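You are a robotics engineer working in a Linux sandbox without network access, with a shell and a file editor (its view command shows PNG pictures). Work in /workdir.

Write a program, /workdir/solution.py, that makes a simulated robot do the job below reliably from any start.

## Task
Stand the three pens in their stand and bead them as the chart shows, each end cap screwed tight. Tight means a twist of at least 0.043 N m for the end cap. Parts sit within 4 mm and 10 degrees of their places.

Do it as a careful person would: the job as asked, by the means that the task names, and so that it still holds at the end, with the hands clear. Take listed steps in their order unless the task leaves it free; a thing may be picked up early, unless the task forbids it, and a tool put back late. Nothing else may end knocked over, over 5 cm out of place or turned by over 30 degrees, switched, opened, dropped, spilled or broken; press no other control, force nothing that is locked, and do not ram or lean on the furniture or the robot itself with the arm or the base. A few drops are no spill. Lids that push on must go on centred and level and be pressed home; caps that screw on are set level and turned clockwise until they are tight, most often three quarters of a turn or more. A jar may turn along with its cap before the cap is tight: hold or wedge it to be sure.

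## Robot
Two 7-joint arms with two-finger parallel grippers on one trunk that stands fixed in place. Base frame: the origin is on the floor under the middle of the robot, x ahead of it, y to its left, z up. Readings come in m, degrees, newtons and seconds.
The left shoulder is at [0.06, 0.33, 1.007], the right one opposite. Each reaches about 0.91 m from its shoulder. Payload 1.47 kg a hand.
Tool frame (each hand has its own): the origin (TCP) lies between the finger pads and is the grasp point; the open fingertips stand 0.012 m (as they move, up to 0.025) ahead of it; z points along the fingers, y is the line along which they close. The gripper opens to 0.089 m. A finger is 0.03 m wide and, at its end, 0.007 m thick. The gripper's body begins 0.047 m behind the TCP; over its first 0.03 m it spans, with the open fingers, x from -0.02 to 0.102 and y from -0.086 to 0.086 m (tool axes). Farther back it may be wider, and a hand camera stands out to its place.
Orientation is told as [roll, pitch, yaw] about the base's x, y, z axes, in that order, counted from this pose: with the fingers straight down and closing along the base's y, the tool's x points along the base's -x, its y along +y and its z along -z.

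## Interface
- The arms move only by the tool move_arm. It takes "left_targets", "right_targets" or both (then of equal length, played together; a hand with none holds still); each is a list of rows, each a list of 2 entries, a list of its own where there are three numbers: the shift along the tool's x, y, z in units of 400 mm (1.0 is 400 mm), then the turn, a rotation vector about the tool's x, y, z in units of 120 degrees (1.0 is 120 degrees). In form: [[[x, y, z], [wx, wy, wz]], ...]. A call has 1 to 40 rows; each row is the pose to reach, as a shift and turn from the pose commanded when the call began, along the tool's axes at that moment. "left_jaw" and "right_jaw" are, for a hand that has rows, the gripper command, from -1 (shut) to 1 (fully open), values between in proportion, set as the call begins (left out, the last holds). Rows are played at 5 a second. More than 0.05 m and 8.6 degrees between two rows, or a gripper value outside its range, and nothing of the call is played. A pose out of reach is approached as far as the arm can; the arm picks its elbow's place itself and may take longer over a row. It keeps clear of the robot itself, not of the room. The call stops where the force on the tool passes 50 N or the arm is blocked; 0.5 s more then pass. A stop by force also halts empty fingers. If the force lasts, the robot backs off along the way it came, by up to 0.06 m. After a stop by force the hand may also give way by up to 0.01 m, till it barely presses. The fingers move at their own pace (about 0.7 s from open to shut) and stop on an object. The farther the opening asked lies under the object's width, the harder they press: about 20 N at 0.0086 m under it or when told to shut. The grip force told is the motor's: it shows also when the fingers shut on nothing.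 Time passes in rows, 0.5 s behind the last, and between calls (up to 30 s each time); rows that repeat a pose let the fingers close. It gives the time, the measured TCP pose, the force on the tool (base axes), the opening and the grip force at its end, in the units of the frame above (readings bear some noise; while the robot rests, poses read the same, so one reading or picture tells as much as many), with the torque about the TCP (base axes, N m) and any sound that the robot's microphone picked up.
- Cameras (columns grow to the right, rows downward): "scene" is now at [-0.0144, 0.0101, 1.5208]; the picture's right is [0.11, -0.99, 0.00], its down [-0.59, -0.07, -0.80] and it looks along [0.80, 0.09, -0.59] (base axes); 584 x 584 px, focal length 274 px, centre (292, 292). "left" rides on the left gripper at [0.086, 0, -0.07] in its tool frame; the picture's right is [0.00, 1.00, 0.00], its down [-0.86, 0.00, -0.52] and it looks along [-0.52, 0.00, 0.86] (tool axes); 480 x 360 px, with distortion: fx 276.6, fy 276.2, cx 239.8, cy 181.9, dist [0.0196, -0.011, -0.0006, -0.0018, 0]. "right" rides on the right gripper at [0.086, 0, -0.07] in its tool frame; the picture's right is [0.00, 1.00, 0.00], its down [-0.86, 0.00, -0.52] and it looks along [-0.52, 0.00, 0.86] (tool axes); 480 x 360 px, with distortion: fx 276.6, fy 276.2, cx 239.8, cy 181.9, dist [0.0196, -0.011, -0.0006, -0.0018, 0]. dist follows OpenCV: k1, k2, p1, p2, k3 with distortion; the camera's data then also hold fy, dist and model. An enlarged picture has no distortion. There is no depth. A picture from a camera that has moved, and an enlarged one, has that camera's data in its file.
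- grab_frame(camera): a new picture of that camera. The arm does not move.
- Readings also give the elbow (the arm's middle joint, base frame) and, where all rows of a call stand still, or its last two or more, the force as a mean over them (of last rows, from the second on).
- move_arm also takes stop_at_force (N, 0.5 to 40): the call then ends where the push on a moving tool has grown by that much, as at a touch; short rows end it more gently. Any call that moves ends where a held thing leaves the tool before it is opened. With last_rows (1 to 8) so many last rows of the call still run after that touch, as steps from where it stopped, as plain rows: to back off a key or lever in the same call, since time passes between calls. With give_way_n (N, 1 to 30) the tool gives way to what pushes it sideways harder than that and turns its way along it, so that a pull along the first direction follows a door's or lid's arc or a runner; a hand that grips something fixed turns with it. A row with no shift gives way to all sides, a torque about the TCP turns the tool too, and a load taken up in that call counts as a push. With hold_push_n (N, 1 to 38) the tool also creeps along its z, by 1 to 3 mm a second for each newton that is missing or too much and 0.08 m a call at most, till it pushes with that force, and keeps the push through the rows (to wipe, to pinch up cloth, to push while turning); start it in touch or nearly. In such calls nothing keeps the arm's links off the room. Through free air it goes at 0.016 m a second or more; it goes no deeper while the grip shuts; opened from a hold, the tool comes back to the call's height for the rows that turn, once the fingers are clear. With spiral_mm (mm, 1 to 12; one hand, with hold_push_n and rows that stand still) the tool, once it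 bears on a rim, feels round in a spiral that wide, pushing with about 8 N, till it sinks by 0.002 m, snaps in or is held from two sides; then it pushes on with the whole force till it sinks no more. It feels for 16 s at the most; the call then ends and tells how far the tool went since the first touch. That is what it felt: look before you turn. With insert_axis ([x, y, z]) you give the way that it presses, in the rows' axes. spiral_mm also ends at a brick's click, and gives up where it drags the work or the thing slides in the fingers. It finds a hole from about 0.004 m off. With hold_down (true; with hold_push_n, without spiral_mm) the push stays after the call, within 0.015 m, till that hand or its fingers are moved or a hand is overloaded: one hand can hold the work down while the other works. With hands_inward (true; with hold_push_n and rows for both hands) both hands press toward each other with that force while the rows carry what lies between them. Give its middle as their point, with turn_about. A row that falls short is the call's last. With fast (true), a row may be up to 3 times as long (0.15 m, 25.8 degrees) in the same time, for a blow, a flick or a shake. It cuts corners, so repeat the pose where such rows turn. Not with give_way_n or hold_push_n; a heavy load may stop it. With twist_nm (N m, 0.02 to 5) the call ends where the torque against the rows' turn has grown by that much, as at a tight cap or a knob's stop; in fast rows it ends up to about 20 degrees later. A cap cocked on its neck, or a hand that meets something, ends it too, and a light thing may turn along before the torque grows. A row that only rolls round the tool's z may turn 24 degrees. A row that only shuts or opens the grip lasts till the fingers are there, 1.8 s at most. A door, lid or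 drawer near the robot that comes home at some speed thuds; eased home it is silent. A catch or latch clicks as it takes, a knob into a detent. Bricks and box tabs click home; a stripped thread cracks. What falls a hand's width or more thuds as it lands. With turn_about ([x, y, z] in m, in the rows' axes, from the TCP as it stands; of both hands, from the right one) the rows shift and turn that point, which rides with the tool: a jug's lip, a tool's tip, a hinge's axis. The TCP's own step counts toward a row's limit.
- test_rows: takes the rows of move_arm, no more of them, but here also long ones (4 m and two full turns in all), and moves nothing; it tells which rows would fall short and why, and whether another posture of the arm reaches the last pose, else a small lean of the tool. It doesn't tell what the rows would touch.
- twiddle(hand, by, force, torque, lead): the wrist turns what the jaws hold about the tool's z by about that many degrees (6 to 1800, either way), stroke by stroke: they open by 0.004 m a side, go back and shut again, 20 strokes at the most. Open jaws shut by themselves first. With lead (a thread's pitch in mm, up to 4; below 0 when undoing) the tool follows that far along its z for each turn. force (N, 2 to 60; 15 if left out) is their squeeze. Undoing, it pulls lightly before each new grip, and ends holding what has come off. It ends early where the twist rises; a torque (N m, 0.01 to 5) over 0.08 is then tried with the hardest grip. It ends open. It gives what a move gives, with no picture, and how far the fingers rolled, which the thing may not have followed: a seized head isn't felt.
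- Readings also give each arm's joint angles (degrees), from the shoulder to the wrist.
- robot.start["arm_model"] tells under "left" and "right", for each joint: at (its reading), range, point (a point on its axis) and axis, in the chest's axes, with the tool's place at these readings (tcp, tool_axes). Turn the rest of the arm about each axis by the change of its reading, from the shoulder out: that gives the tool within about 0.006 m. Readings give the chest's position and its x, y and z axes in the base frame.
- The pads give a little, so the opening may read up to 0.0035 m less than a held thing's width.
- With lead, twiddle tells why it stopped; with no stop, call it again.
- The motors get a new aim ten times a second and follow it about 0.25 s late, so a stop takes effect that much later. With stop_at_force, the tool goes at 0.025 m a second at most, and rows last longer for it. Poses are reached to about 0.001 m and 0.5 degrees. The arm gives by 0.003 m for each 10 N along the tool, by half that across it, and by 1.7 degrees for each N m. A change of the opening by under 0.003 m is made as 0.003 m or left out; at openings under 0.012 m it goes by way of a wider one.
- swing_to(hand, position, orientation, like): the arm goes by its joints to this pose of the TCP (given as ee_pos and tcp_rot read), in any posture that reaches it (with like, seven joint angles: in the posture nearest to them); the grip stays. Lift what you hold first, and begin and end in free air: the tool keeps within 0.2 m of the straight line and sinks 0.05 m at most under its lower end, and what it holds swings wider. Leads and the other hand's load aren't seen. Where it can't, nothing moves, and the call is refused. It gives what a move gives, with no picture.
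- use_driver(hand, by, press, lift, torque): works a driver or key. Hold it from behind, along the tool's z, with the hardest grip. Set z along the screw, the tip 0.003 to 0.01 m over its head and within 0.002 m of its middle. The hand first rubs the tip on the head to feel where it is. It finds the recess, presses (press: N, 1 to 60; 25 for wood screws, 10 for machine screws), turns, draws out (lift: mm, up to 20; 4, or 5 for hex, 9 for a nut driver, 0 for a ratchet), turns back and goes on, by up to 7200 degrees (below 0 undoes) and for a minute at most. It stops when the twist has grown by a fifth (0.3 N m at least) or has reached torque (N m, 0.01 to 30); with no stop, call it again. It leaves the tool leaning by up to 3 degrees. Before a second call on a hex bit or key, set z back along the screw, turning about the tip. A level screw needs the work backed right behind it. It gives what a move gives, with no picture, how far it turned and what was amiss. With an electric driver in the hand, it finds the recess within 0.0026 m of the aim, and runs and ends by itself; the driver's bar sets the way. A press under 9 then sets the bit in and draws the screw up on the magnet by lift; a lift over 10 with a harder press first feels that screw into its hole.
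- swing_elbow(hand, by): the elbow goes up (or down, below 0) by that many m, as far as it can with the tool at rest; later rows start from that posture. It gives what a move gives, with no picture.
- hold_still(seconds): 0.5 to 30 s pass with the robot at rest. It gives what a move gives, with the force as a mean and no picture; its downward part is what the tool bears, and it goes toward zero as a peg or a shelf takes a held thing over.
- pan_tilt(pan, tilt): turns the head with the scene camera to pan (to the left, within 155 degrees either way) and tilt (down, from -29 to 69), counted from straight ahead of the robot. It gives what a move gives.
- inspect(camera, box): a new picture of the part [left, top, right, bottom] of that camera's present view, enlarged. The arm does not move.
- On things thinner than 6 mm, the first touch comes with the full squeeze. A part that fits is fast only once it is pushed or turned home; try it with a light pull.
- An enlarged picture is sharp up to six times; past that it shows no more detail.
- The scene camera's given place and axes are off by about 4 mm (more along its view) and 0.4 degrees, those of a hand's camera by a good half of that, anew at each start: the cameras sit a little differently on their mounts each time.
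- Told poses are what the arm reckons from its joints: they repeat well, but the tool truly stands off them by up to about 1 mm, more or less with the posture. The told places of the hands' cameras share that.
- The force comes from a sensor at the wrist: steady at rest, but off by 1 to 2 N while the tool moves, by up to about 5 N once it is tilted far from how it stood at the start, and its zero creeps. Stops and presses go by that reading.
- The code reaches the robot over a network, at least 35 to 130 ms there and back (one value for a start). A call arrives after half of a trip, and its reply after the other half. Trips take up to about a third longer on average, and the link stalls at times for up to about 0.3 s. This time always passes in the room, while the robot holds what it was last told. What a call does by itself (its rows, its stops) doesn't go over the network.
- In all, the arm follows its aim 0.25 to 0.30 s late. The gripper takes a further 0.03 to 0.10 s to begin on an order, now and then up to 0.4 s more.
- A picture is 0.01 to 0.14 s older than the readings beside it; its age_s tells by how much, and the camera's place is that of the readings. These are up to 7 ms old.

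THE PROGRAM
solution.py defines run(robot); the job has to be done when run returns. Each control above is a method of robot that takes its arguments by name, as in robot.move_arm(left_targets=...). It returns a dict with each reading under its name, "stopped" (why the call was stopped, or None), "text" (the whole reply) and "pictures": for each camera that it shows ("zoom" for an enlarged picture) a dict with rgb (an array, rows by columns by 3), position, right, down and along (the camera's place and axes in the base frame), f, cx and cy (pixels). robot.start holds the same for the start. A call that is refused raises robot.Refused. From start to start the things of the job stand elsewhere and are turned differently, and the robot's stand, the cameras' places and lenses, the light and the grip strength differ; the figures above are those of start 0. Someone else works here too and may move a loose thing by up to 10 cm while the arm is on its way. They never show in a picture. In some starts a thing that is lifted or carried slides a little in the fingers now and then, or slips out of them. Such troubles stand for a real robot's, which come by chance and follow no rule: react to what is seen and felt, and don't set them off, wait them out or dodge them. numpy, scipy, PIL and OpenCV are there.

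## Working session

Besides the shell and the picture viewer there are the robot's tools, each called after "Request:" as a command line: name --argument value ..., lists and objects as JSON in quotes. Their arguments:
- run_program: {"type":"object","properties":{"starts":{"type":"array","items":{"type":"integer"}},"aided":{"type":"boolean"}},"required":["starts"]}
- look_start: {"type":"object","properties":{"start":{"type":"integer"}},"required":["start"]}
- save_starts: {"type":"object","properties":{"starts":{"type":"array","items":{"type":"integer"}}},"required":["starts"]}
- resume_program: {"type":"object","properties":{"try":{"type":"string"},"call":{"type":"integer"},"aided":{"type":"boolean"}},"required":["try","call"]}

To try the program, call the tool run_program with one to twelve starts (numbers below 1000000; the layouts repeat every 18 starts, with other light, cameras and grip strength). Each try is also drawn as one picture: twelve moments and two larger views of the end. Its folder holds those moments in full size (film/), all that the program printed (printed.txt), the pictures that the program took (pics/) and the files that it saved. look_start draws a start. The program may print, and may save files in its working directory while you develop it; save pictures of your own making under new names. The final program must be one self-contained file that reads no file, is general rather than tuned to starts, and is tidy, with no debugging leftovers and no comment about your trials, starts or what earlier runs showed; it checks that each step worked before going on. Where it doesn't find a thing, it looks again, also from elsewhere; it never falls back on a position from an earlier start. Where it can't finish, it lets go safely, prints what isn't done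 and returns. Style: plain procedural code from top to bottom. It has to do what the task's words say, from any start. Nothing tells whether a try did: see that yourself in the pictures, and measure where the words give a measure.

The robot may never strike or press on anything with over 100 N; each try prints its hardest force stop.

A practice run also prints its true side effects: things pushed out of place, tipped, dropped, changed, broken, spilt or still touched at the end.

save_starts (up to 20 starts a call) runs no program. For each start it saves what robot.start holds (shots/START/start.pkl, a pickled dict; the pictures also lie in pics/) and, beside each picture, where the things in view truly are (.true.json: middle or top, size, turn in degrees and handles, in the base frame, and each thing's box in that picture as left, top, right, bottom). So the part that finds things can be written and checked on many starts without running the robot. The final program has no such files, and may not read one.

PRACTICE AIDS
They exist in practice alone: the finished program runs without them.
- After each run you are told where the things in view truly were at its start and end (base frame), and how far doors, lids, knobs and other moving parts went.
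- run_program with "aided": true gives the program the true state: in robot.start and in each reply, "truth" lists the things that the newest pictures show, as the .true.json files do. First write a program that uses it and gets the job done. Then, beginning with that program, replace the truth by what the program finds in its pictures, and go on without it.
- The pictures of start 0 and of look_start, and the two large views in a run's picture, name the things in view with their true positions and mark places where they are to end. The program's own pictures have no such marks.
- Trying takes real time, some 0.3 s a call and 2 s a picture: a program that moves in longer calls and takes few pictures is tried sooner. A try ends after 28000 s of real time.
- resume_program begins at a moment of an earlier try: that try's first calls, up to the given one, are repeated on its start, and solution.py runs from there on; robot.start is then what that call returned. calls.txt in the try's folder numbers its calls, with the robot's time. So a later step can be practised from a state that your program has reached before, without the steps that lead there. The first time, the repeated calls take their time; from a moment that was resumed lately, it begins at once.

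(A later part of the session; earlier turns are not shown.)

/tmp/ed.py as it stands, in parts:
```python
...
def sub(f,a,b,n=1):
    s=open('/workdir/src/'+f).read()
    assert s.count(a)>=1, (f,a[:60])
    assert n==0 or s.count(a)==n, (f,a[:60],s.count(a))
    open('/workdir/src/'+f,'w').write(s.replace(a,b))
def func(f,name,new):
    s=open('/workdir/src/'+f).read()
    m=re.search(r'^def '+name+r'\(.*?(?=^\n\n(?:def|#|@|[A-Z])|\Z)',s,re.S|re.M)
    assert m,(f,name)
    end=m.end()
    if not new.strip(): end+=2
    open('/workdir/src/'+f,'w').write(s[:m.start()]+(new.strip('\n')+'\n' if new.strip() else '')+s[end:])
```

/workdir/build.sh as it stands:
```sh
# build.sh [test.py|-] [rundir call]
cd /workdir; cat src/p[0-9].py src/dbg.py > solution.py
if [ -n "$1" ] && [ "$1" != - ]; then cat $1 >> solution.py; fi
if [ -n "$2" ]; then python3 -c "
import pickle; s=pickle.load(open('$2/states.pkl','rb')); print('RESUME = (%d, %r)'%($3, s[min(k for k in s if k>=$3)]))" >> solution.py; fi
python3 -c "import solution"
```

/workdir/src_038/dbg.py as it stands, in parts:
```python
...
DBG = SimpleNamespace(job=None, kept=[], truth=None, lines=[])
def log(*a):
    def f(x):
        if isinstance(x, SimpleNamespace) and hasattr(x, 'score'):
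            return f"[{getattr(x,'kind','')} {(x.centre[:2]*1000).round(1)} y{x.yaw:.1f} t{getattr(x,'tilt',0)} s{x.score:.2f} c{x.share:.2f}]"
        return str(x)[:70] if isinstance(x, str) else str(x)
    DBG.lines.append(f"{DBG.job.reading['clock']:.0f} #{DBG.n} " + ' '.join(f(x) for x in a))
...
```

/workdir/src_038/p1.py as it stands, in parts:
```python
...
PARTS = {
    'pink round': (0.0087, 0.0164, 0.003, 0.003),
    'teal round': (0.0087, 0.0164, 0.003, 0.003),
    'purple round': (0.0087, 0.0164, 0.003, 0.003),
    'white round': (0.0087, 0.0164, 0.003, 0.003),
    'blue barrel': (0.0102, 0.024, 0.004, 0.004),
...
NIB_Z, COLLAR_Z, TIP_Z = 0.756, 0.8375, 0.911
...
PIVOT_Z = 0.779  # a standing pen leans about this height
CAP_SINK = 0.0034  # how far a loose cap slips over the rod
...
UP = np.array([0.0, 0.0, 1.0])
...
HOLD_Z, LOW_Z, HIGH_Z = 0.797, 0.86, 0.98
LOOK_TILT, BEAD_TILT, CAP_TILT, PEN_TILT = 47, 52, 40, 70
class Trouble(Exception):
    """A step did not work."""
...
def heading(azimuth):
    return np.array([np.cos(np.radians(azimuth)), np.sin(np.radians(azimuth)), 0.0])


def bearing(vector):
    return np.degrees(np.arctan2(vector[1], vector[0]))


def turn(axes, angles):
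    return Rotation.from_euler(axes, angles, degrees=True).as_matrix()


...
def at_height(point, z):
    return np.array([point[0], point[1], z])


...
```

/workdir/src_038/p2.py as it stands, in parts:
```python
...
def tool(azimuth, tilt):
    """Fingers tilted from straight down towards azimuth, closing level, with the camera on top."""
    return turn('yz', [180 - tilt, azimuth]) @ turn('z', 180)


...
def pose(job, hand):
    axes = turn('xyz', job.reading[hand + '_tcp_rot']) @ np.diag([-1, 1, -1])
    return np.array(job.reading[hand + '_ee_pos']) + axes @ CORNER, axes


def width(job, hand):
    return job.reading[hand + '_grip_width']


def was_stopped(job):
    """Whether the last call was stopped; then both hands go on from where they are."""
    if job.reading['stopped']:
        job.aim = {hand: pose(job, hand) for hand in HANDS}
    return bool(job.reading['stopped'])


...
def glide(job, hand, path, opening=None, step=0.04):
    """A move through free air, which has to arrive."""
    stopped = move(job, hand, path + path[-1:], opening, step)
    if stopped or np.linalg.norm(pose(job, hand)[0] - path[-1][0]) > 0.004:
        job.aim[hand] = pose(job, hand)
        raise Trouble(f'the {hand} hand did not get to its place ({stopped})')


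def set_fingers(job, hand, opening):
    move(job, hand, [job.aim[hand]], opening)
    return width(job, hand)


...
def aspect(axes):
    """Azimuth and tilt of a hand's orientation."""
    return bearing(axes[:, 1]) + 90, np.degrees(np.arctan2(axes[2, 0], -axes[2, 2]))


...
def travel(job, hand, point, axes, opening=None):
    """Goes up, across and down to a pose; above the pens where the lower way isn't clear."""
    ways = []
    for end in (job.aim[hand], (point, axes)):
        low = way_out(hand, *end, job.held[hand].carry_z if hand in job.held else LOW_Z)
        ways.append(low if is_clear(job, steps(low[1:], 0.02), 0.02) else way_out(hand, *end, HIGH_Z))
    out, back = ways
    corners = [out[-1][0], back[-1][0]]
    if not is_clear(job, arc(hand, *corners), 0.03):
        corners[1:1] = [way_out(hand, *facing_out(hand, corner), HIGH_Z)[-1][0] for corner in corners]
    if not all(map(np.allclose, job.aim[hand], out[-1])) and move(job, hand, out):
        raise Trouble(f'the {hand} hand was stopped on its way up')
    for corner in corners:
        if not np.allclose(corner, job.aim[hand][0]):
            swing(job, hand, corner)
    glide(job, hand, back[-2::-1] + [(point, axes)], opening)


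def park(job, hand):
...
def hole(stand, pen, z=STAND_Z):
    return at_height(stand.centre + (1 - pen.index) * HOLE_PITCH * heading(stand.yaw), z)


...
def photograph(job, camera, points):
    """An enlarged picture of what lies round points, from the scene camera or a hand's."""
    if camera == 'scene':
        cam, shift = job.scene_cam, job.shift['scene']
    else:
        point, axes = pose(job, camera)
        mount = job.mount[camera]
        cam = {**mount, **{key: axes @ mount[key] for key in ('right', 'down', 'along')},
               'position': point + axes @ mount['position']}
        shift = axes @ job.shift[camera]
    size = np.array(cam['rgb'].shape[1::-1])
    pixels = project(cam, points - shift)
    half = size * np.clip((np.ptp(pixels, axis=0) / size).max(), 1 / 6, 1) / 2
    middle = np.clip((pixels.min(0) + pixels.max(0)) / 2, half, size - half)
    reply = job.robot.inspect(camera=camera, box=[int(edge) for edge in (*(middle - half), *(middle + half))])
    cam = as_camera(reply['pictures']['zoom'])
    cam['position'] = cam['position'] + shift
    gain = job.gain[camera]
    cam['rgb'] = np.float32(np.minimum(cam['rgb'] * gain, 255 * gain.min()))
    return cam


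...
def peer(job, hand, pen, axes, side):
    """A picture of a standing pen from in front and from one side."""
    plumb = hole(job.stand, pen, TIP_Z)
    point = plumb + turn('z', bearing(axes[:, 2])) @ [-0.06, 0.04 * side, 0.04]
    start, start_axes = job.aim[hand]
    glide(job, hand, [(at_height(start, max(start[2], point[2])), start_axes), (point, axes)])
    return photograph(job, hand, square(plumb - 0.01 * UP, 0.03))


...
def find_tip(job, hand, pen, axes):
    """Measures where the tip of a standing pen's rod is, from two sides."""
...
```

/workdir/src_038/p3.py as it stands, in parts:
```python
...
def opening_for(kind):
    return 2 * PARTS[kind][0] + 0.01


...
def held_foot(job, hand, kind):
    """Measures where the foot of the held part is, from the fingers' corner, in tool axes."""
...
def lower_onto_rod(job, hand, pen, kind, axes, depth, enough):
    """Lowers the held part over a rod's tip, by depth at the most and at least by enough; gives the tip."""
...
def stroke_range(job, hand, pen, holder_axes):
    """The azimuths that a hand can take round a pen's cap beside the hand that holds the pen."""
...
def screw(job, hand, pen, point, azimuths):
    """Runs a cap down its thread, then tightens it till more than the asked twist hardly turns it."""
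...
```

```bash
cd /workdir && cat > dev/t_tw.py <<'E'

def TEST(job):
    global move
    pen = job.pens[1]; hand = 'right'; holder = 'left'
    azimuths = stroke_range(job, hand, pen, pose(job, holder)[1])
    axes = tool(max(azimuths), CAP_TILT)
    travel(job, hand, hole(job.stand, pen, HIGH_Z + 0.02) - 0.06 * heading(bearing(axes[:, 2])), axes)
    for side in (1, -1, 1, -1):
        plumb = hole(job.stand, pen, TIP_Z)
        point = plumb + turn('z', bearing(axes[:, 2])) @ [-0.06, 0.04 * side, 0.04]
        glide(job, hand, [(at_height(job.aim[hand][0], point[2]), axes), (point, axes)])
        o = [((pose(job, hand)[0] - point) * 1000).round(1)]
        for k in range(4):
            job.reading = job.robot.hold_still(seconds=0.5); o.append(((pose(job, hand)[0] - point) * 1000).round(1))
        print('settle', *o)
    print(list(job.robot.inspect(camera='right', box=[0, 0, 200, 150]).keys()))
    tip = lower_onto_rod(job, hand, pen, 'end cap', axes, CAP_SINK + 0.003, CAP_SINK - 0.0015)
    pen.parts.append('end cap'); pen.turned = 0; del job.held[hand]
    def tw(h):
        r = job.reading
        return (np.array(r[h + '_moment']) + np.cross(np.array(r[h + '_ee_pos']) - at_height(tip, r[h + '_ee_pos'][2]), r[h + '_contact_force']))[2]
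    m0 = move
    def move(job, h, path, *a, **k):
        if 'twist_nm' not in k or pen.turned < 1250: return m0(job, h, path, *a, **k)
        job.reading = job.robot.hold_still(seconds=0.5); b = np.array([tw(hand), tw(holder)]); a0 = aspect(pose(job, h)[1])[0]
        r = m0(job, h, path, *a, **k); c = np.array([tw(hand), tw(holder)])
        job.reading = job.robot.hold_still(seconds=0.5); d = np.array([tw(hand), tw(holder)])
        print(round(pen.turned), f"lim {k['twist_nm']:.3f} went {a0 - aspect(pose(job, h)[1])[0]:.0f} base", b.round(3), 'end', (c - b).round(3), 'rest', (d - b).round(3))
        return r
    screw(job, hand, pen, tip - (CAP_SINK + 0.001) * UP, azimuths)
    print(job.reading['right_moment'], job.reading['right_contact_force'])
E
sh build.sh dev/t_tw.py runs/038_start73 525
```

```text
(no output)
```

Request:
resume_program --try "038_start73" --call 525

```text
start 73: the program ran to its end; ended at 1055 s after 152 calls; force stops 0; side effects: pen tip is still touched; pen teal is still touched; picture: runs/039_start73/film.png
truly, at the start (base frame, m): pen stand middle [0.775, -0.083, 0.771], turned 94.0 degrees; pink pen middle [0.753, 0.212, 0.771], turned 0.0 degrees; pink round bead middle [0.749, -0.33, 0.758], turned 130.0 degrees; gold spacer bead middle [0.657, 0.04, 0.754], turned 34.0 degrees; white cube bead middle [0.621, -0.383, 0.757], turned -90.0 degrees; gold spacer bead middle [0.687, -0.269, 0.754], turned -151.0 degrees; pink round bead middle [0.579, 0.046, 0.758], turned 100.0 degrees; teal pen middle [0.797, 0.212, 0.771], turned 0.0 degrees; gold spacer bead middle [0.638, -0.202, 0.754], turned -90.0 degrees; teal round bead middle [0.636, 0.153, 0.758], turned 30.0 degrees; yellow cube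 bead middle [0.673, -0.383, 0.757], turned -90.0 degrees; white round bead middle [0.672, -0.173, 0.758], turned 93.0 degrees; gold spacer bead middle [0.706, -0.216, 0.754], turned 10.0 degrees; purple pen middle [0.709, 0.212, 0.771], turned 0.0 degrees; purple round bead middle [0.673, -0.333, 0.758], turned -90.0 degrees; blue barrel bead middle [0.621, -0.333, 0.762], turned -90.0 degrees
truly, at the end (base frame, m): pen stand middle [0.774, -0.08, 0.771], turned 94.0 degrees; pink pen middle [0.77, -0.017, 0.833], turned -31.0 degrees; pink round bead middle [0.771, -0.017, 0.846], turned 145.0 degrees; gold spacer bead middle [0.771, -0.019, 0.883], turned 36.0 degrees; white cube bead middle [0.771, -0.018, 0.871], turned -73.0 degrees; gold spacer bead middle [0.771, -0.018, 0.859], turned -143.0 degrees; pink round bead middle [0.771, -0.019, 0.895], turned 99.0 degrees; teal pen middle [0.773, -0.079, 0.833], turned -53.0 degrees; gold spacer bead middle [0.773, -0.078, 0.842], turned -92.0 degrees; teal round bead middle [0.773, -0.078, 0.855], turned 24.0 degrees; yellow cube bead middle [0.773, -0.079, 0.871], turned -72.0 degrees; white round bead middle [0.672, -0.173, 0.758], turned 93.0 degrees; gold spacer bead middle [0.773, -0.079, 0.899], turned 13.0 degrees; purple pen middle [0.779, -0.145, 0.833], turned -33.0 degrees; purple round bead middle [0.673, -0.333, 0.758], turned -90.0 degrees; blue barrel bead middle [0.621, -0.333, 0.762], turned -90.0 degrees
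settle [-0.  -0.5 -0.3] [-0.  -0.3 -0.5] [-0.  -0.3 -0.5] [-0.  -0.3 -0.5] [-0.  -0.3 -0.5]
settle [0.  0.5 0.4] [0.  0.4 0.2] [0.  0.4 0.3] [0.  0.4 0.3] [0.  0.4 0.3]
settle [-0.5  0.4  0.6] [-0.3  0.5  0.6] [-0.3  0.5  0.6] [-0.3  0.5  0.6] [-0.3  0.5  0.6]
settle [ 0.   0.7 -0.6] [-0.3  0.5  0.1] [-0.3  0.5  0. ] [-0.3  0.5  0. ] [-0.3  0.5  0. ]
['stopped', 'text', '2.40 times; it has an f, cx and cy of its own', 'pictures']
1311 lim 0.344 went 62 base [-0.059 -0.037] end [-0.012 -0.07 ] rest [-0.041 -0.073]
1374 lim 0.086 went 63 base [-0.074 -0.114] end [ 0.064 -0.06 ] rest [ 0.093 -0.041]
1436 lim 0.086 went 15 base [-0.09  -0.061] end [-0.037 -0.019] rest [-0.032  0.047]
1452 lim 0.086 went 18 base [-0.072 -0.067] end [0.018 0.119] rest [-0.046  0.013]
1470 lim 0.086 went 20 base [-0.08  -0.099] end [-0.04   0.102] rest [-0.052  0.008]
1490 lim 0.086 went 17 base [-0.1   -0.105] end [-0.076  0.085] rest [-0.023  0.047]
1507 lim 0.054 went 3 base [-0.061 -0.085] end [-0.125  0.078] rest [ 0.008 -0.004]
1509 lim 0.054 went 18 base [-0.084 -0.14 ] end [-0.118  0.115] rest [-0.047  0.062]
1528 lim 0.054 went 19 base [-0.02  -0.149] end [-0.077  0.128] rest [-0.059  0.092]
1547 lim 0.054 went 3 base [-0.041 -0.127] end [-0.135 -0.006] rest [-0.079  0.063]
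1550 lim 0.054 went 19 base [-0.067 -0.144] end [-0.05   0.079] rest [-0.013  0.094]
[-0.03, -0.07, -0.08] [0.2, 0.1, -0.4]
done -0.3561 [(6, True), (6, False), (0, False)]
```

```bash
cd /workdir && cat > /tmp/e6.py <<'E'
exec(open('/workdir/dev/ed.py').read())
sub('p2.py',"""    else:
        point, axes = pose(job, camera)
        mount = job.mount[camera]""","""    else:
        point, axes = pose(job, camera)
        mount = job.mount[camera]""")
sub('p2.py',"""def set_fingers(job, hand, opening):""","""def settle(job):
    \"\"\"Lets the hands come to rest, so that pictures and poses agree.\"\"\"
    job.reading = job.robot.hold_still(seconds=0.5)
    if was_stopped(job):
        raise Trouble(job.reading['stopped'])


def set_fingers(job, hand, opening):""")
sub('p2.py',"""    glide(job, hand, [(at_height(start, max(start[2], point[2])), start_axes), (point, axes)])
""","""    glide(job, hand, [(at_height(start, max(start[2], point[2])), start_axes), (point, axes)])
    settle(job)
""")
sub('p2.py',"""    glide(job, hand, back[-2::-1] + [(point, axes)], opening)
""","""    glide(job, hand, back[-2::-1] + [(point, axes)], opening)
    settle(job)
""")
func('p3.py','lower_onto_rod','''
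def lower(job, hand, pen, kind, tip, aim, axes, depth):
    """Takes the held part down a rod from where its foot is level with the tip; gives how far it went."""
    glide(job, hand, [(aim + 0.03 * UP, axes), (aim + 0.03 * UP, axes), (aim + 0.005 * UP, axes)], step=0.02)
    settle(job)
    lag = at_height(aim - pose(job, hand)[0], 0)
    down = (hole(job.stand, pen, PIVOT_Z) - tip) / (TIP_Z - PIVOT_Z)
    path = [(aim + lag + way * down, axes) for way in (-0.0035, depth)]
    stopped = move(job, hand, path, step=0.0012 if kind == 'end cap' else 0.004, stop_at_force=4)
    log('lower', kind, f'{depth:.4f} {aim[2] - pose(job, hand)[0][2]:.4f}', (lag[:2] * 1000).round(1), bool(stopped), job.reading[hand + '_contact_force'])
    if width(job, hand) < PARTS[kind][0]:
        raise Trouble(f'the {kind} slipped out of the fingers')
    return aim[2] - pose(job, hand)[0][2]


def lower_onto_rod(job, hand, pen, kind, axes, depth, enough):
    """Lowers the held part over a rod's tip, by depth at the most and at least by enough; gives the tip."""
    for attempt in range(6):
        tip = find_tip(job, hand, pen, axes)
        aim = tip - axes @ held_foot(job, hand, kind) + (attempt > 1) * 0.001 * heading(90 * attempt)
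        if kind == 'end cap' and attempt == 1:
            # A touch beside the bore tells how high the tip is by this arm's reckoning.
            enough += min(lower(job, hand, pen, kind, tip, aim + 0.0042 * axes[:, 1], axes, depth), 0.001)
        if lower(job, hand, pen, kind, tip, aim, axes, depth) > enough:
            return tip
    raise Trouble(f'the {kind} did not go onto the {pen.colour} pen')
''')
E
python3 /tmp/e6.py && grep -n "cap right\|cap left\|screwed" runs/038_start79/log.txt | cut -c1-50 && cat > dev/t_tw.py <<'E'

def TEST(job):
    pen = job.pens[0]; hand = 'right'; holder = 'left'
    azimuths = stroke_range(job, hand, pen, pose(job, holder)[1])
    axes = tool(max(azimuths), CAP_TILT)
    travel(job, hand, hole(job.stand, pen, HIGH_Z + 0.02) - 0.06 * heading(bearing(axes[:, 2])), axes)
    tip = lower_onto_rod(job, hand, pen, 'end cap', axes, CAP_SINK + 0.003, CAP_SINK - 0.0005)
    pen.parts.append('end cap'); pen.turned = 0; del job.held[hand]
    point = tip - (CAP_SINK + 0.001) * UP
    screw(job, hand, pen, point, azimuths)
    print('\n'.join(l[:100] for l in DBG.lines if 'lower' in l or 'held' in l), DBG.strokes[-12:])
    def tw():
        o = []
        for _ in range(6):
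            r = job.reading = job.robot.hold_still(seconds=0.5)
            o.append([(np.array(r[h + '_moment']) + np.cross(np.array(r[h + '_ee_pos']) - at_height(tip, r[h + '_ee_pos'][2]), r[h + '_contact_force']))[2] for h in (hand, holder)])
        return np.mean(o, 0)
    mid = np.mean(azimuths)
    for sign in (-1, 1):
        glide(job, hand, [job.aim[hand], (point, tool(mid - sign * 15, CAP_TILT))], opening_for('end cap'))
        set_fingers(job, hand, 0); b = tw(); o = []
        for a in (2, 4, 6, 8, 11, 14, 18, 24, 30):
            move(job, hand, [(point, tool(mid - sign * 15 + sign * a, CAP_TILT))]); o.append((tw() - b).round(3).tolist())
        print('tighten' if sign < 0 else 'loosen', o)
E
sh build.sh dev/t_tw.py runs/038_start79 253
```

```text
85:394 #255 cap right -3.621997908611167 63.878002
117:516 #340 cap right -3.6689330161279265 61.3310
122:712 #444 screwed 1570 [65, 65, 65, 65, 65, 65,
176:940 #596 cap right -7.949160524690459 59.55083
181:1141 #699 screwed 1518 [68, 68, 67, 67, 67, 67
226:1348 #829 cap right -10.002683632504327 54.997
231:1554 #933 screwed 1550 [65, 65, 65, 65, 65, 65
```

```bash
cd /workdir; ls; wc -l src/*; cat build.sh; cat dev/t_tw.py; cat src/dbg.py
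```

```text
build.sh
collect1.py
dev
exp.py
kin.py
lib0.py
lib1.py
mont.py
ortho.py
pics
runs
shots
solution.py
src
src_030
src_033
src_038
src_old
start0
tab.py
   50 src/dbg.py
  226 src/p1.py
  539 src/p2.py
  636 src/p3.py
 1451 total
# build.sh [test.py|-] [rundir call]
cd /workdir; cat src/p[0-9].py src/dbg.py > solution.py
if [ -n "$1" ] && [ "$1" != - ]; then cat $1 >> solution.py; fi
if [ -n "$2" ]; then python3 -c "
import pickle; s=pickle.load(open('$2/states.pkl','rb')); print('RESUME = (%d, %r)'%($3, s[min(k for k in s if k>=$3)]))" >> solution.py; fi
python3 -c "import solution"

def TEST(job):
    pen = job.pens[0]; hand = 'right'; holder = 'left'
    azimuths = stroke_range(job, hand, pen, pose(job, holder)[1])
    axes = tool(max(azimuths), CAP_TILT)
    travel(job, hand, hole(job.stand, pen, HIGH_Z + 0.02) - 0.06 * heading(bearing(axes[:, 2])), axes)
    tip = lower_onto_rod(job, hand, pen, 'end cap', axes, CAP_SINK + 0.003, CAP_SINK - 0.0005)
    pen.parts.append('end cap'); pen.turned = 0; del job.held[hand]
    point = tip - (CAP_SINK + 0.001) * UP
    screw(job, hand, pen, point, azimuths)
    print('\n'.join(l[:100] for l in DBG.lines if 'lower' in l or 'held' in l), DBG.strokes[-12:])
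    def tw():
        o = []
        for _ in range(6):
            r = job.reading = job.robot.hold_still(seconds=0.5)
            o.append([(np.array(r[h + '_moment']) + np.cross(np.array(r[h + '_ee_pos']) - at_height(tip, r[h + '_ee_pos'][2]), r[h + '_contact_force']))[2] for h in (hand, holder)])
        return np.mean(o, 0)
    mid = np.mean(azimuths)
    for sign in (-1, 1):
        glide(job, hand, [job.aim[hand], (point, tool(mid - sign * 15, CAP_TILT))], opening_for('end cap'))
        set_fingers(job, hand, 0); b = tw(); o = []
        for a in (2, 4, 6, 8, 11, 14, 18, 24, 30):
            move(job, hand, [(point, tool(mid - sign * 15 + sign * a, CAP_TILT))]); o.append((tw() - b).round(3).tolist())
        print('tighten' if sign < 0 else 'loosen', o)


import pickle, copy, traceback
RESUME = TEST = None
DBG = SimpleNamespace(job=None, kept=[], truth=None, lines=[])
def log(*a):
    def f(x):
        if isinstance(x, SimpleNamespace) and hasattr(x, 'score'):
            return f"[{getattr(x,'kind','')} {(x.centre[:2]*1000).round(1)} y{x.yaw:.1f} t{getattr(x,'tilt',0)} s{x.score:.2f} c{x.share:.2f}]"
        return str(x)[:70] if isinstance(x, str) else str(x)
    DBG.lines.append(f"{DBG.job.reading['clock']:.0f} #{DBG.n} " + ' '.join(f(x) for x in a))
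def keep(tag, view, **k):
    cam = view.cam if isinstance(view, SimpleNamespace) else view
    cam = dict(cam); cam['rgb'] = cv2.imencode('.jpg', np.uint8(cam['rgb']), [1, 97])[1]
    DBG.kept.append(dict(tag=tag, cam=cam, centre=getattr(view, 'centre', None), truth=DBG.truth, n=DBG.n, pose=pose(DBG.job, k['hand']) if 'hand' in k else None, **copy.deepcopy(k)))
class Spy:
    def __init__(s, r): s.r = r; s.start = r.start; s.Refused = r.Refused; DBG.n = 0
    def __getattr__(s, name):
        def call(**k):
            if name in ('move_arm', 'swing_to') and 'job' in vars(DBG) and DBG.job:
                small = lambda c: {**c, 'rgb': np.zeros(c['rgb'].shape[:2] + (0,))}
                st = {a: b for a, b in vars(DBG.job).items() if a not in ('robot', 'reading')}
                st['mount'] = {h: small(c) for h, c in st['mount'].items()}
                if 'scene_cam' in st: st['scene_cam'] = small(st['scene_cam'])
                DBG.states[DBG.n] = pickle.dumps(st)
            r = getattr(s.r, name)(**k); DBG.n += 1
            if 'pictures' in r and r['pictures']: DBG.truth = r.get('truth')
            if r.get('stopped') and 'as was asked' not in r['stopped'] and 'amount asked' not in r['stopped']: DBG.lines.append(f"   #{DBG.n} stopped: {r['stopped'][:150]}")
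            for h in HANDS:
                if h + '_targets' in k or k.get('hand') == h:
                    if h == 'right' and DBG.n > 6: DBG.elbow = min(DBG.elbow, r['right_elbow'][1])
                    DBG.moves.append(f"#{DBG.n} {r['clock']:.0f} {name[:5]} {h} {np.round(r[h+'_ee_pos'],3)} q{np.round(r[h+'_joint angles']).astype(int)} e{np.round(r[h+'_elbow'],2)} F{r[h+'_contact_force']} w{r[h+'_grip_width']}")
            if 'sound' in r['text'].lower() or 'heard' in r['text'].lower(): DBG.lines.append(f"   #{DBG.n} sound: " + str({a: b for a, b in r.items() if 'sound' in a or 'heard' in a})[:150])
            return r
        return call
def run(robot):
    DBG.states = {}; DBG.elbow = 0; DBG.moves = []
    if RESUME:
        DBG.job = job = SimpleNamespace(robot=Spy(robot), reading=robot.start, **pickle.loads(RESUME[1])); DBG.n = RESUME[0]
        if 'left_ee_pos' not in job.reading: job.reading = job.robot.hold_still(seconds=0.5)
    else:
        DBG.job = job = begin(Spy(robot))
    try:
        (TEST or main)(job)
    except Exception:
        print(''.join(traceback.format_exc().splitlines(True)[-1:]), [f.lineno for f in traceback.extract_tb(__import__('sys').exc_info()[2])]); print('\n'.join(DBG.lines[-3:]))
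    print("done", DBG.elbow, [(len(p.parts), p.tight) for p in job.pens])
    open('log.txt', 'w').write('\n'.join(DBG.lines) + '\n')
    open('moves.txt', 'w').write('\n'.join(DBG.moves) + '\n')
    pickle.dump(DBG.kept, open('kept.pkl', 'wb')); pickle.dump(DBG.states, open('states.pkl', 'wb'))
```

```bash
cd /workdir; cat src/p1.py
```

```text
"""Stands three pens in their stand, beads them as the chart shows and screws the end caps tight."""
from functools import lru_cache
from itertools import product
from types import SimpleNamespace

import cv2
import numpy as np
from scipy.optimize import least_squares
from scipy.spatial.transform import Rotation

# The chart: pens from left to right, each with its beads in threading order.
CHART = {
    'pink': ['pink round', 'gold spacer', 'white cube', 'gold spacer', 'pink round'],
    'teal': ['gold spacer', 'teal round', 'yellow cube', 'white round', 'gold spacer'],
    'purple': ['purple round', 'blue barrel', 'white round', 'gold spacer'],
}
HUES = {'pink': 326, 'teal': 184, 'purple': 263, 'blue': 223, 'gold': 48, 'yellow': 48, 'brown': 19}

# Lengths are in m, angles in degrees. Parts: radius, height, radius of the foot and of the top.
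PARTS = {
    'pink round': (0.0087, 0.0164, 0.003, 0.003),
    'teal round': (0.0087, 0.0164, 0.003, 0.003),
    'purple round': (0.0087, 0.0164, 0.003, 0.003),
    'white round': (0.0087, 0.0164, 0.003, 0.003),
    'blue barrel': (0.0102, 0.024, 0.004, 0.004),
    'gold spacer': (0.0066, 0.009, 0.0056, 0.0056),
    'yellow cube': (0.0075, 0.015, 0.0075, 0.0075),
    'white cube': (0.0075, 0.015, 0.0075, 0.0075),
    'end cap': (0.0064, 0.014, 0.0064, 0.0),
}
TABLE_Z, MAT_Z, STAND_Z, RACK_Z = 0.74, 0.75, 0.792, 0.7713
NIB_Z, COLLAR_Z, TIP_Z = 0.756, 0.8375, 0.911
MAT_HALF = np.array([0.385, 0.15, 0.005])
STAND_HALF = np.array([0.105, 0.04, 0.021])
HOLE_PITCH = 0.065
BARREL_RADIUS, ROD_RADIUS = 0.0055, 0.0014
GRIP_TO_COLLAR = 0.034  # from the middle of a barrel
PEN_HALF = np.array([0.082, 0.006])
RACK_HALF = np.array([0.04, 0.072])
PIVOT_Z = 0.779  # a standing pen leans about this height
CAP_SINK = 0.0034  # how far a loose cap slips over the rod
CAP_TURNS = 4 * 360  # from loose to seated
TIGHT = 0.043  # N m

UP = np.array([0.0, 0.0, 1.0])
HANDS = ('left', 'right')
SHOULDER = {'left': np.array([0.06, 0.33, 1.007]), 'right': np.array([0.06, -0.33, 1.007])}
PARK = {'left': np.array([0.545, 0.53, 1.0]), 'right': np.array([0.575, -0.37, 1.0])}
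UPPER, LOWER, ARM_SPAN = 0.298, 0.351, 0.645  # shoulder to elbow, elbow to wrist, and the most that both give
SIDE_ROOM = 0.47  # the arms' joints keep within this of the mat's middle, clear of the wall
# A hand's pose is its orientation and the place of the fingers' lower corner, given here in the tool frame.
CORNER = np.array([-0.015, 0.0, 0.025])
LOOK_OPENING, PEN_OPENING = 0.05, 0.025
PAD_CORNER = np.array([-0.0158, 0.0, 0.0223])  # as it shows at LOOK_OPENING
HOLD_Z, LOW_Z, HIGH_Z = 0.797, 0.86, 0.98
LOOK_TILT, BEAD_TILT, CAP_TILT, PEN_TILT = 47, 52, 40, 70


class Trouble(Exception):
    """A step did not work."""


# ---------------------------------------------------------------- geometry

def heading(azimuth):
    return np.array([np.cos(np.radians(azimuth)), np.sin(np.radians(azimuth)), 0.0])


def bearing(vector):
    return np.degrees(np.arctan2(vector[1], vector[0]))


def turn(axes, angles):
    return Rotation.from_euler(axes, angles, degrees=True).as_matrix()


def wrap(angle, period=360):
    return (angle + period / 2) % period - period / 2


def at_height(point, z):
    return np.array([point[0], point[1], z])


def apart(a, b):
    """Level distance between two points."""
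    return np.linalg.norm((np.asarray(a) - b)[..., :2], axis=-1)


def square(centre, half):
    return centre + np.resize(half, 3) * np.array([[1, 1, 0], [1, -1, 0], [-1, -1, 0], [-1, 1, 0]])


def ring(radius, z):
    a = np.radians(np.arange(0, 360, 6))
    return np.column_stack([radius * np.cos(a), radius * np.sin(a), np.full(len(a), z)])


def part_surface(kind):
    """Points on an upright part, from its middle."""
    radius, height, foot, top = PARTS[kind]
    h, a = np.meshgrid(np.sin(np.linspace(-np.pi / 2, np.pi / 2, 21)), np.radians(np.arange(0, 360, 5)))
    if 'cube' in kind:
        r = radius * (1 - 0.12 * h ** 24) / (np.cos(a) ** 12 + np.sin(a) ** 12) ** (1 / 12)
    else:
        r = np.sqrt(np.abs(radius ** 2 - (radius ** 2 - np.where(h < 0, foot, top) ** 2) * h * h))
    return np.column_stack([(r * np.cos(a)).ravel(), (r * np.sin(a)).ravel(), h.ravel() * height / 2])


def slab_shape(half, yaw):
    """A slab and its top face, from the middle of that face."""
    top = square(0, half) @ turn('z', yaw).T
    return [top, np.vstack([top, top - 2 * half[2] * UP])]


def stand_shape(yaw):
    return slab_shape(STAND_HALF, yaw) + [ring(0.0068, 0) + k * HOLE_PITCH * heading(yaw) for k in (-1, 0, 1)]


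def pen_shape(yaw):
    """Barrel and rod of a lying pen, from the top of its collar."""
    barrel = np.vstack([ring(BARREL_RADIUS, 0), ring(BARREL_RADIUS, -0.071), [[0, 0, NIB_Z - COLLAR_Z]]])
    rod = np.vstack([ring(ROD_RADIUS, 0), ring(ROD_RADIUS, TIP_Z - COLLAR_Z)])
    return [body @ turn('yz', [90, yaw]).T for body in (barrel, rod)]


# ---------------------------------------------------------------- reading pictures

def project(cam, points):
    d = np.asarray(points) - cam['position']
    depth = d @ cam['along']
    return np.stack([cam['cx'] + cam['f'] * (d @ cam['right']) / depth,
                     cam['cy'] + cam['f'] * (d @ cam['down']) / depth], -1)


def onto_level(origin, points, z):
    """Where the rays from origin through points meet the height z."""
    rays = points - origin
    return origin + rays * (z - origin[2]) / rays[..., 2:]


def sample(image, pixels):
    return cv2.remap(np.float32(image), np.float32(pixels), None, cv2.INTER_LINEAR, borderMode=cv2.BORDER_REPLICATE)


def top_view(cam, centre, half, step, crisp=False):
    """The picture redrawn on a level rectangle; edges holds a tensor in which clear edges count alike.

    With crisp, faint sharp edges count for more and the soft edges of shadows for less.
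    """
    x, y = (np.arange(-cells, cells + 1) * step for cells in np.round(np.resize(half, 2) / step))
    points = centre + np.stack(np.broadcast_arrays(x[:, None], y, 0.0), -1)
    pixels = project(cam, points)
    seen = np.abs(2 * pixels / cam['rgb'].shape[1::-1] - 1).max(2) < 0.99
    rgb = sample(cam['rgb'], pixels)
    fine, coarse = (cv2.GaussianBlur(np.log(rgb + 15), (0, 0), blur) for blur in (1.2, 2.5))
    dx, dy = np.gradient(fine - crisp * coarse, axis=(0, 1))
    tensor = np.stack([(dx * dx).sum(2), (dx * dy).sum(2), (dy * dy).sum(2)])
    strength = np.sqrt(tensor[0] + tensor[2])
    edges = tensor * seen / (strength * (strength + (0.01 if crisp else 0.05)) + 1e-9)
    return SimpleNamespace(cam=cam, centre=centre, step=step, points=points, rgb=rgb, edges=edges)


def tint(rgb, name):
    """How strongly colours show the colour that name begins with, from 0 to 1."""
    hsv = cv2.cvtColor(np.float32(rgb).reshape(-1, 1, 3), cv2.COLOR_RGB2HSV).reshape(np.shape(rgb))
    hue = HUES.get(name.split()[0])
    if hue is None:
        return np.clip((0.3 - hsv[..., 1]) / 0.15, 0, 1)
    off = np.abs(wrap(hsv[..., 0] - hue))
    return np.clip((23 - off) / 10, 0, 1) * np.clip((hsv[..., 1] - 0.18) / 0.15, 0, 1)


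def hull(view, body):
    """Outline in the view's cells of a convex body, given as points from the view's centre."""
    flat = onto_level(view.cam['position'], view.centre + body, view.centre[2]) - view.centre
    return cv2.convexHull(np.float32(flat[:, :2] / view.step))[:, 0]


def edge_match(view, shape):
    """For each place in the view, how well edges follow the outlines of the shape's bodies."""
    spots, normals = [], []
    for body in shape:
        line = hull(view, body)
        line = np.vstack([line, line[:1]])
        way = np.r_[0, np.cumsum(np.linalg.norm(np.diff(line, axis=0), axis=1))]
        even = np.column_stack([np.interp(np.arange(0, way[-1], 0.5), way, line[:, k]) for k in (0, 1)])
        along = np.roll(even, -2, 0) - np.roll(even, 2, 0)
        spots.append(even)
        normals.append(along[:, ::-1] * [1, -1] / np.linalg.norm(along, axis=1)[:, None])
    spots, (nx, ny) = np.round(np.vstack(spots)).astype(int), np.vstack(normals).T
    low, high = np.minimum(spots.min(0), 0), np.maximum(spots.max(0), 0)
    score = 0
    for edges, weight in zip(view.edges, (1.5 * nx * nx - 0.5, 3 * nx * ny, 1.5 * ny * ny - 0.5)):
        kernel = np.zeros(high - low + 1, np.float32)
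        np.add.at(kernel, tuple((spots - low).T), weight / len(spots))
        score = score + cv2.filter2D(edges, -1, kernel, anchor=(-low[1], -low[0]), borderType=cv2.BORDER_CONSTANT)
    return score


def area_mean(view, image, body):
    """For each place in the view, the mean of image over what the body would cover."""
    line = np.round(hull(view, body)).astype(np.int32)
    low, high = np.minimum(line.min(0), 0), np.maximum(line.max(0), 0)
    kernel = cv2.fillConvexPoly(np.zeros(high - low + 1, np.float32), (line - low)[:, ::-1].copy(), 1)
    return cv2.filter2D(np.float32(image), -1, kernel / kernel.sum(), anchor=(-low[1], -low[0]))


def best_fit(view, shape_of, choices, reach, colour=None, also=(), untinted=0.3):
    """The place within reach of the view's centre, and the choice, for which a shape fits best.

    Views in also show the same square from elsewhere and count as well. A fit without the colour counts untinted.
    """
    off = apart(view.points, view.centre) / reach
    weight = (off < 1) * (1 - 0.03 * off)
    tinted = tint(view.rgb, colour) if colour else None
    best = SimpleNamespace(score=-1)
    for choice in choices:
        shape = shape_of(choice)
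        share = area_mean(view, tinted, shape[0]) if colour else np.ones(off.shape)
        score = np.mean([edge_match(each, shape) for each in (view, *also)], 0)
        score *= np.clip(2 * share + untinted, 0, 1) * weight
        cell = np.unravel_index(score.argmax(), score.shape)
        if score[cell] > best.score:
            best = SimpleNamespace(score=score[cell], centre=view.points[cell], yaw=choice, share=share[cell])
    return best
```

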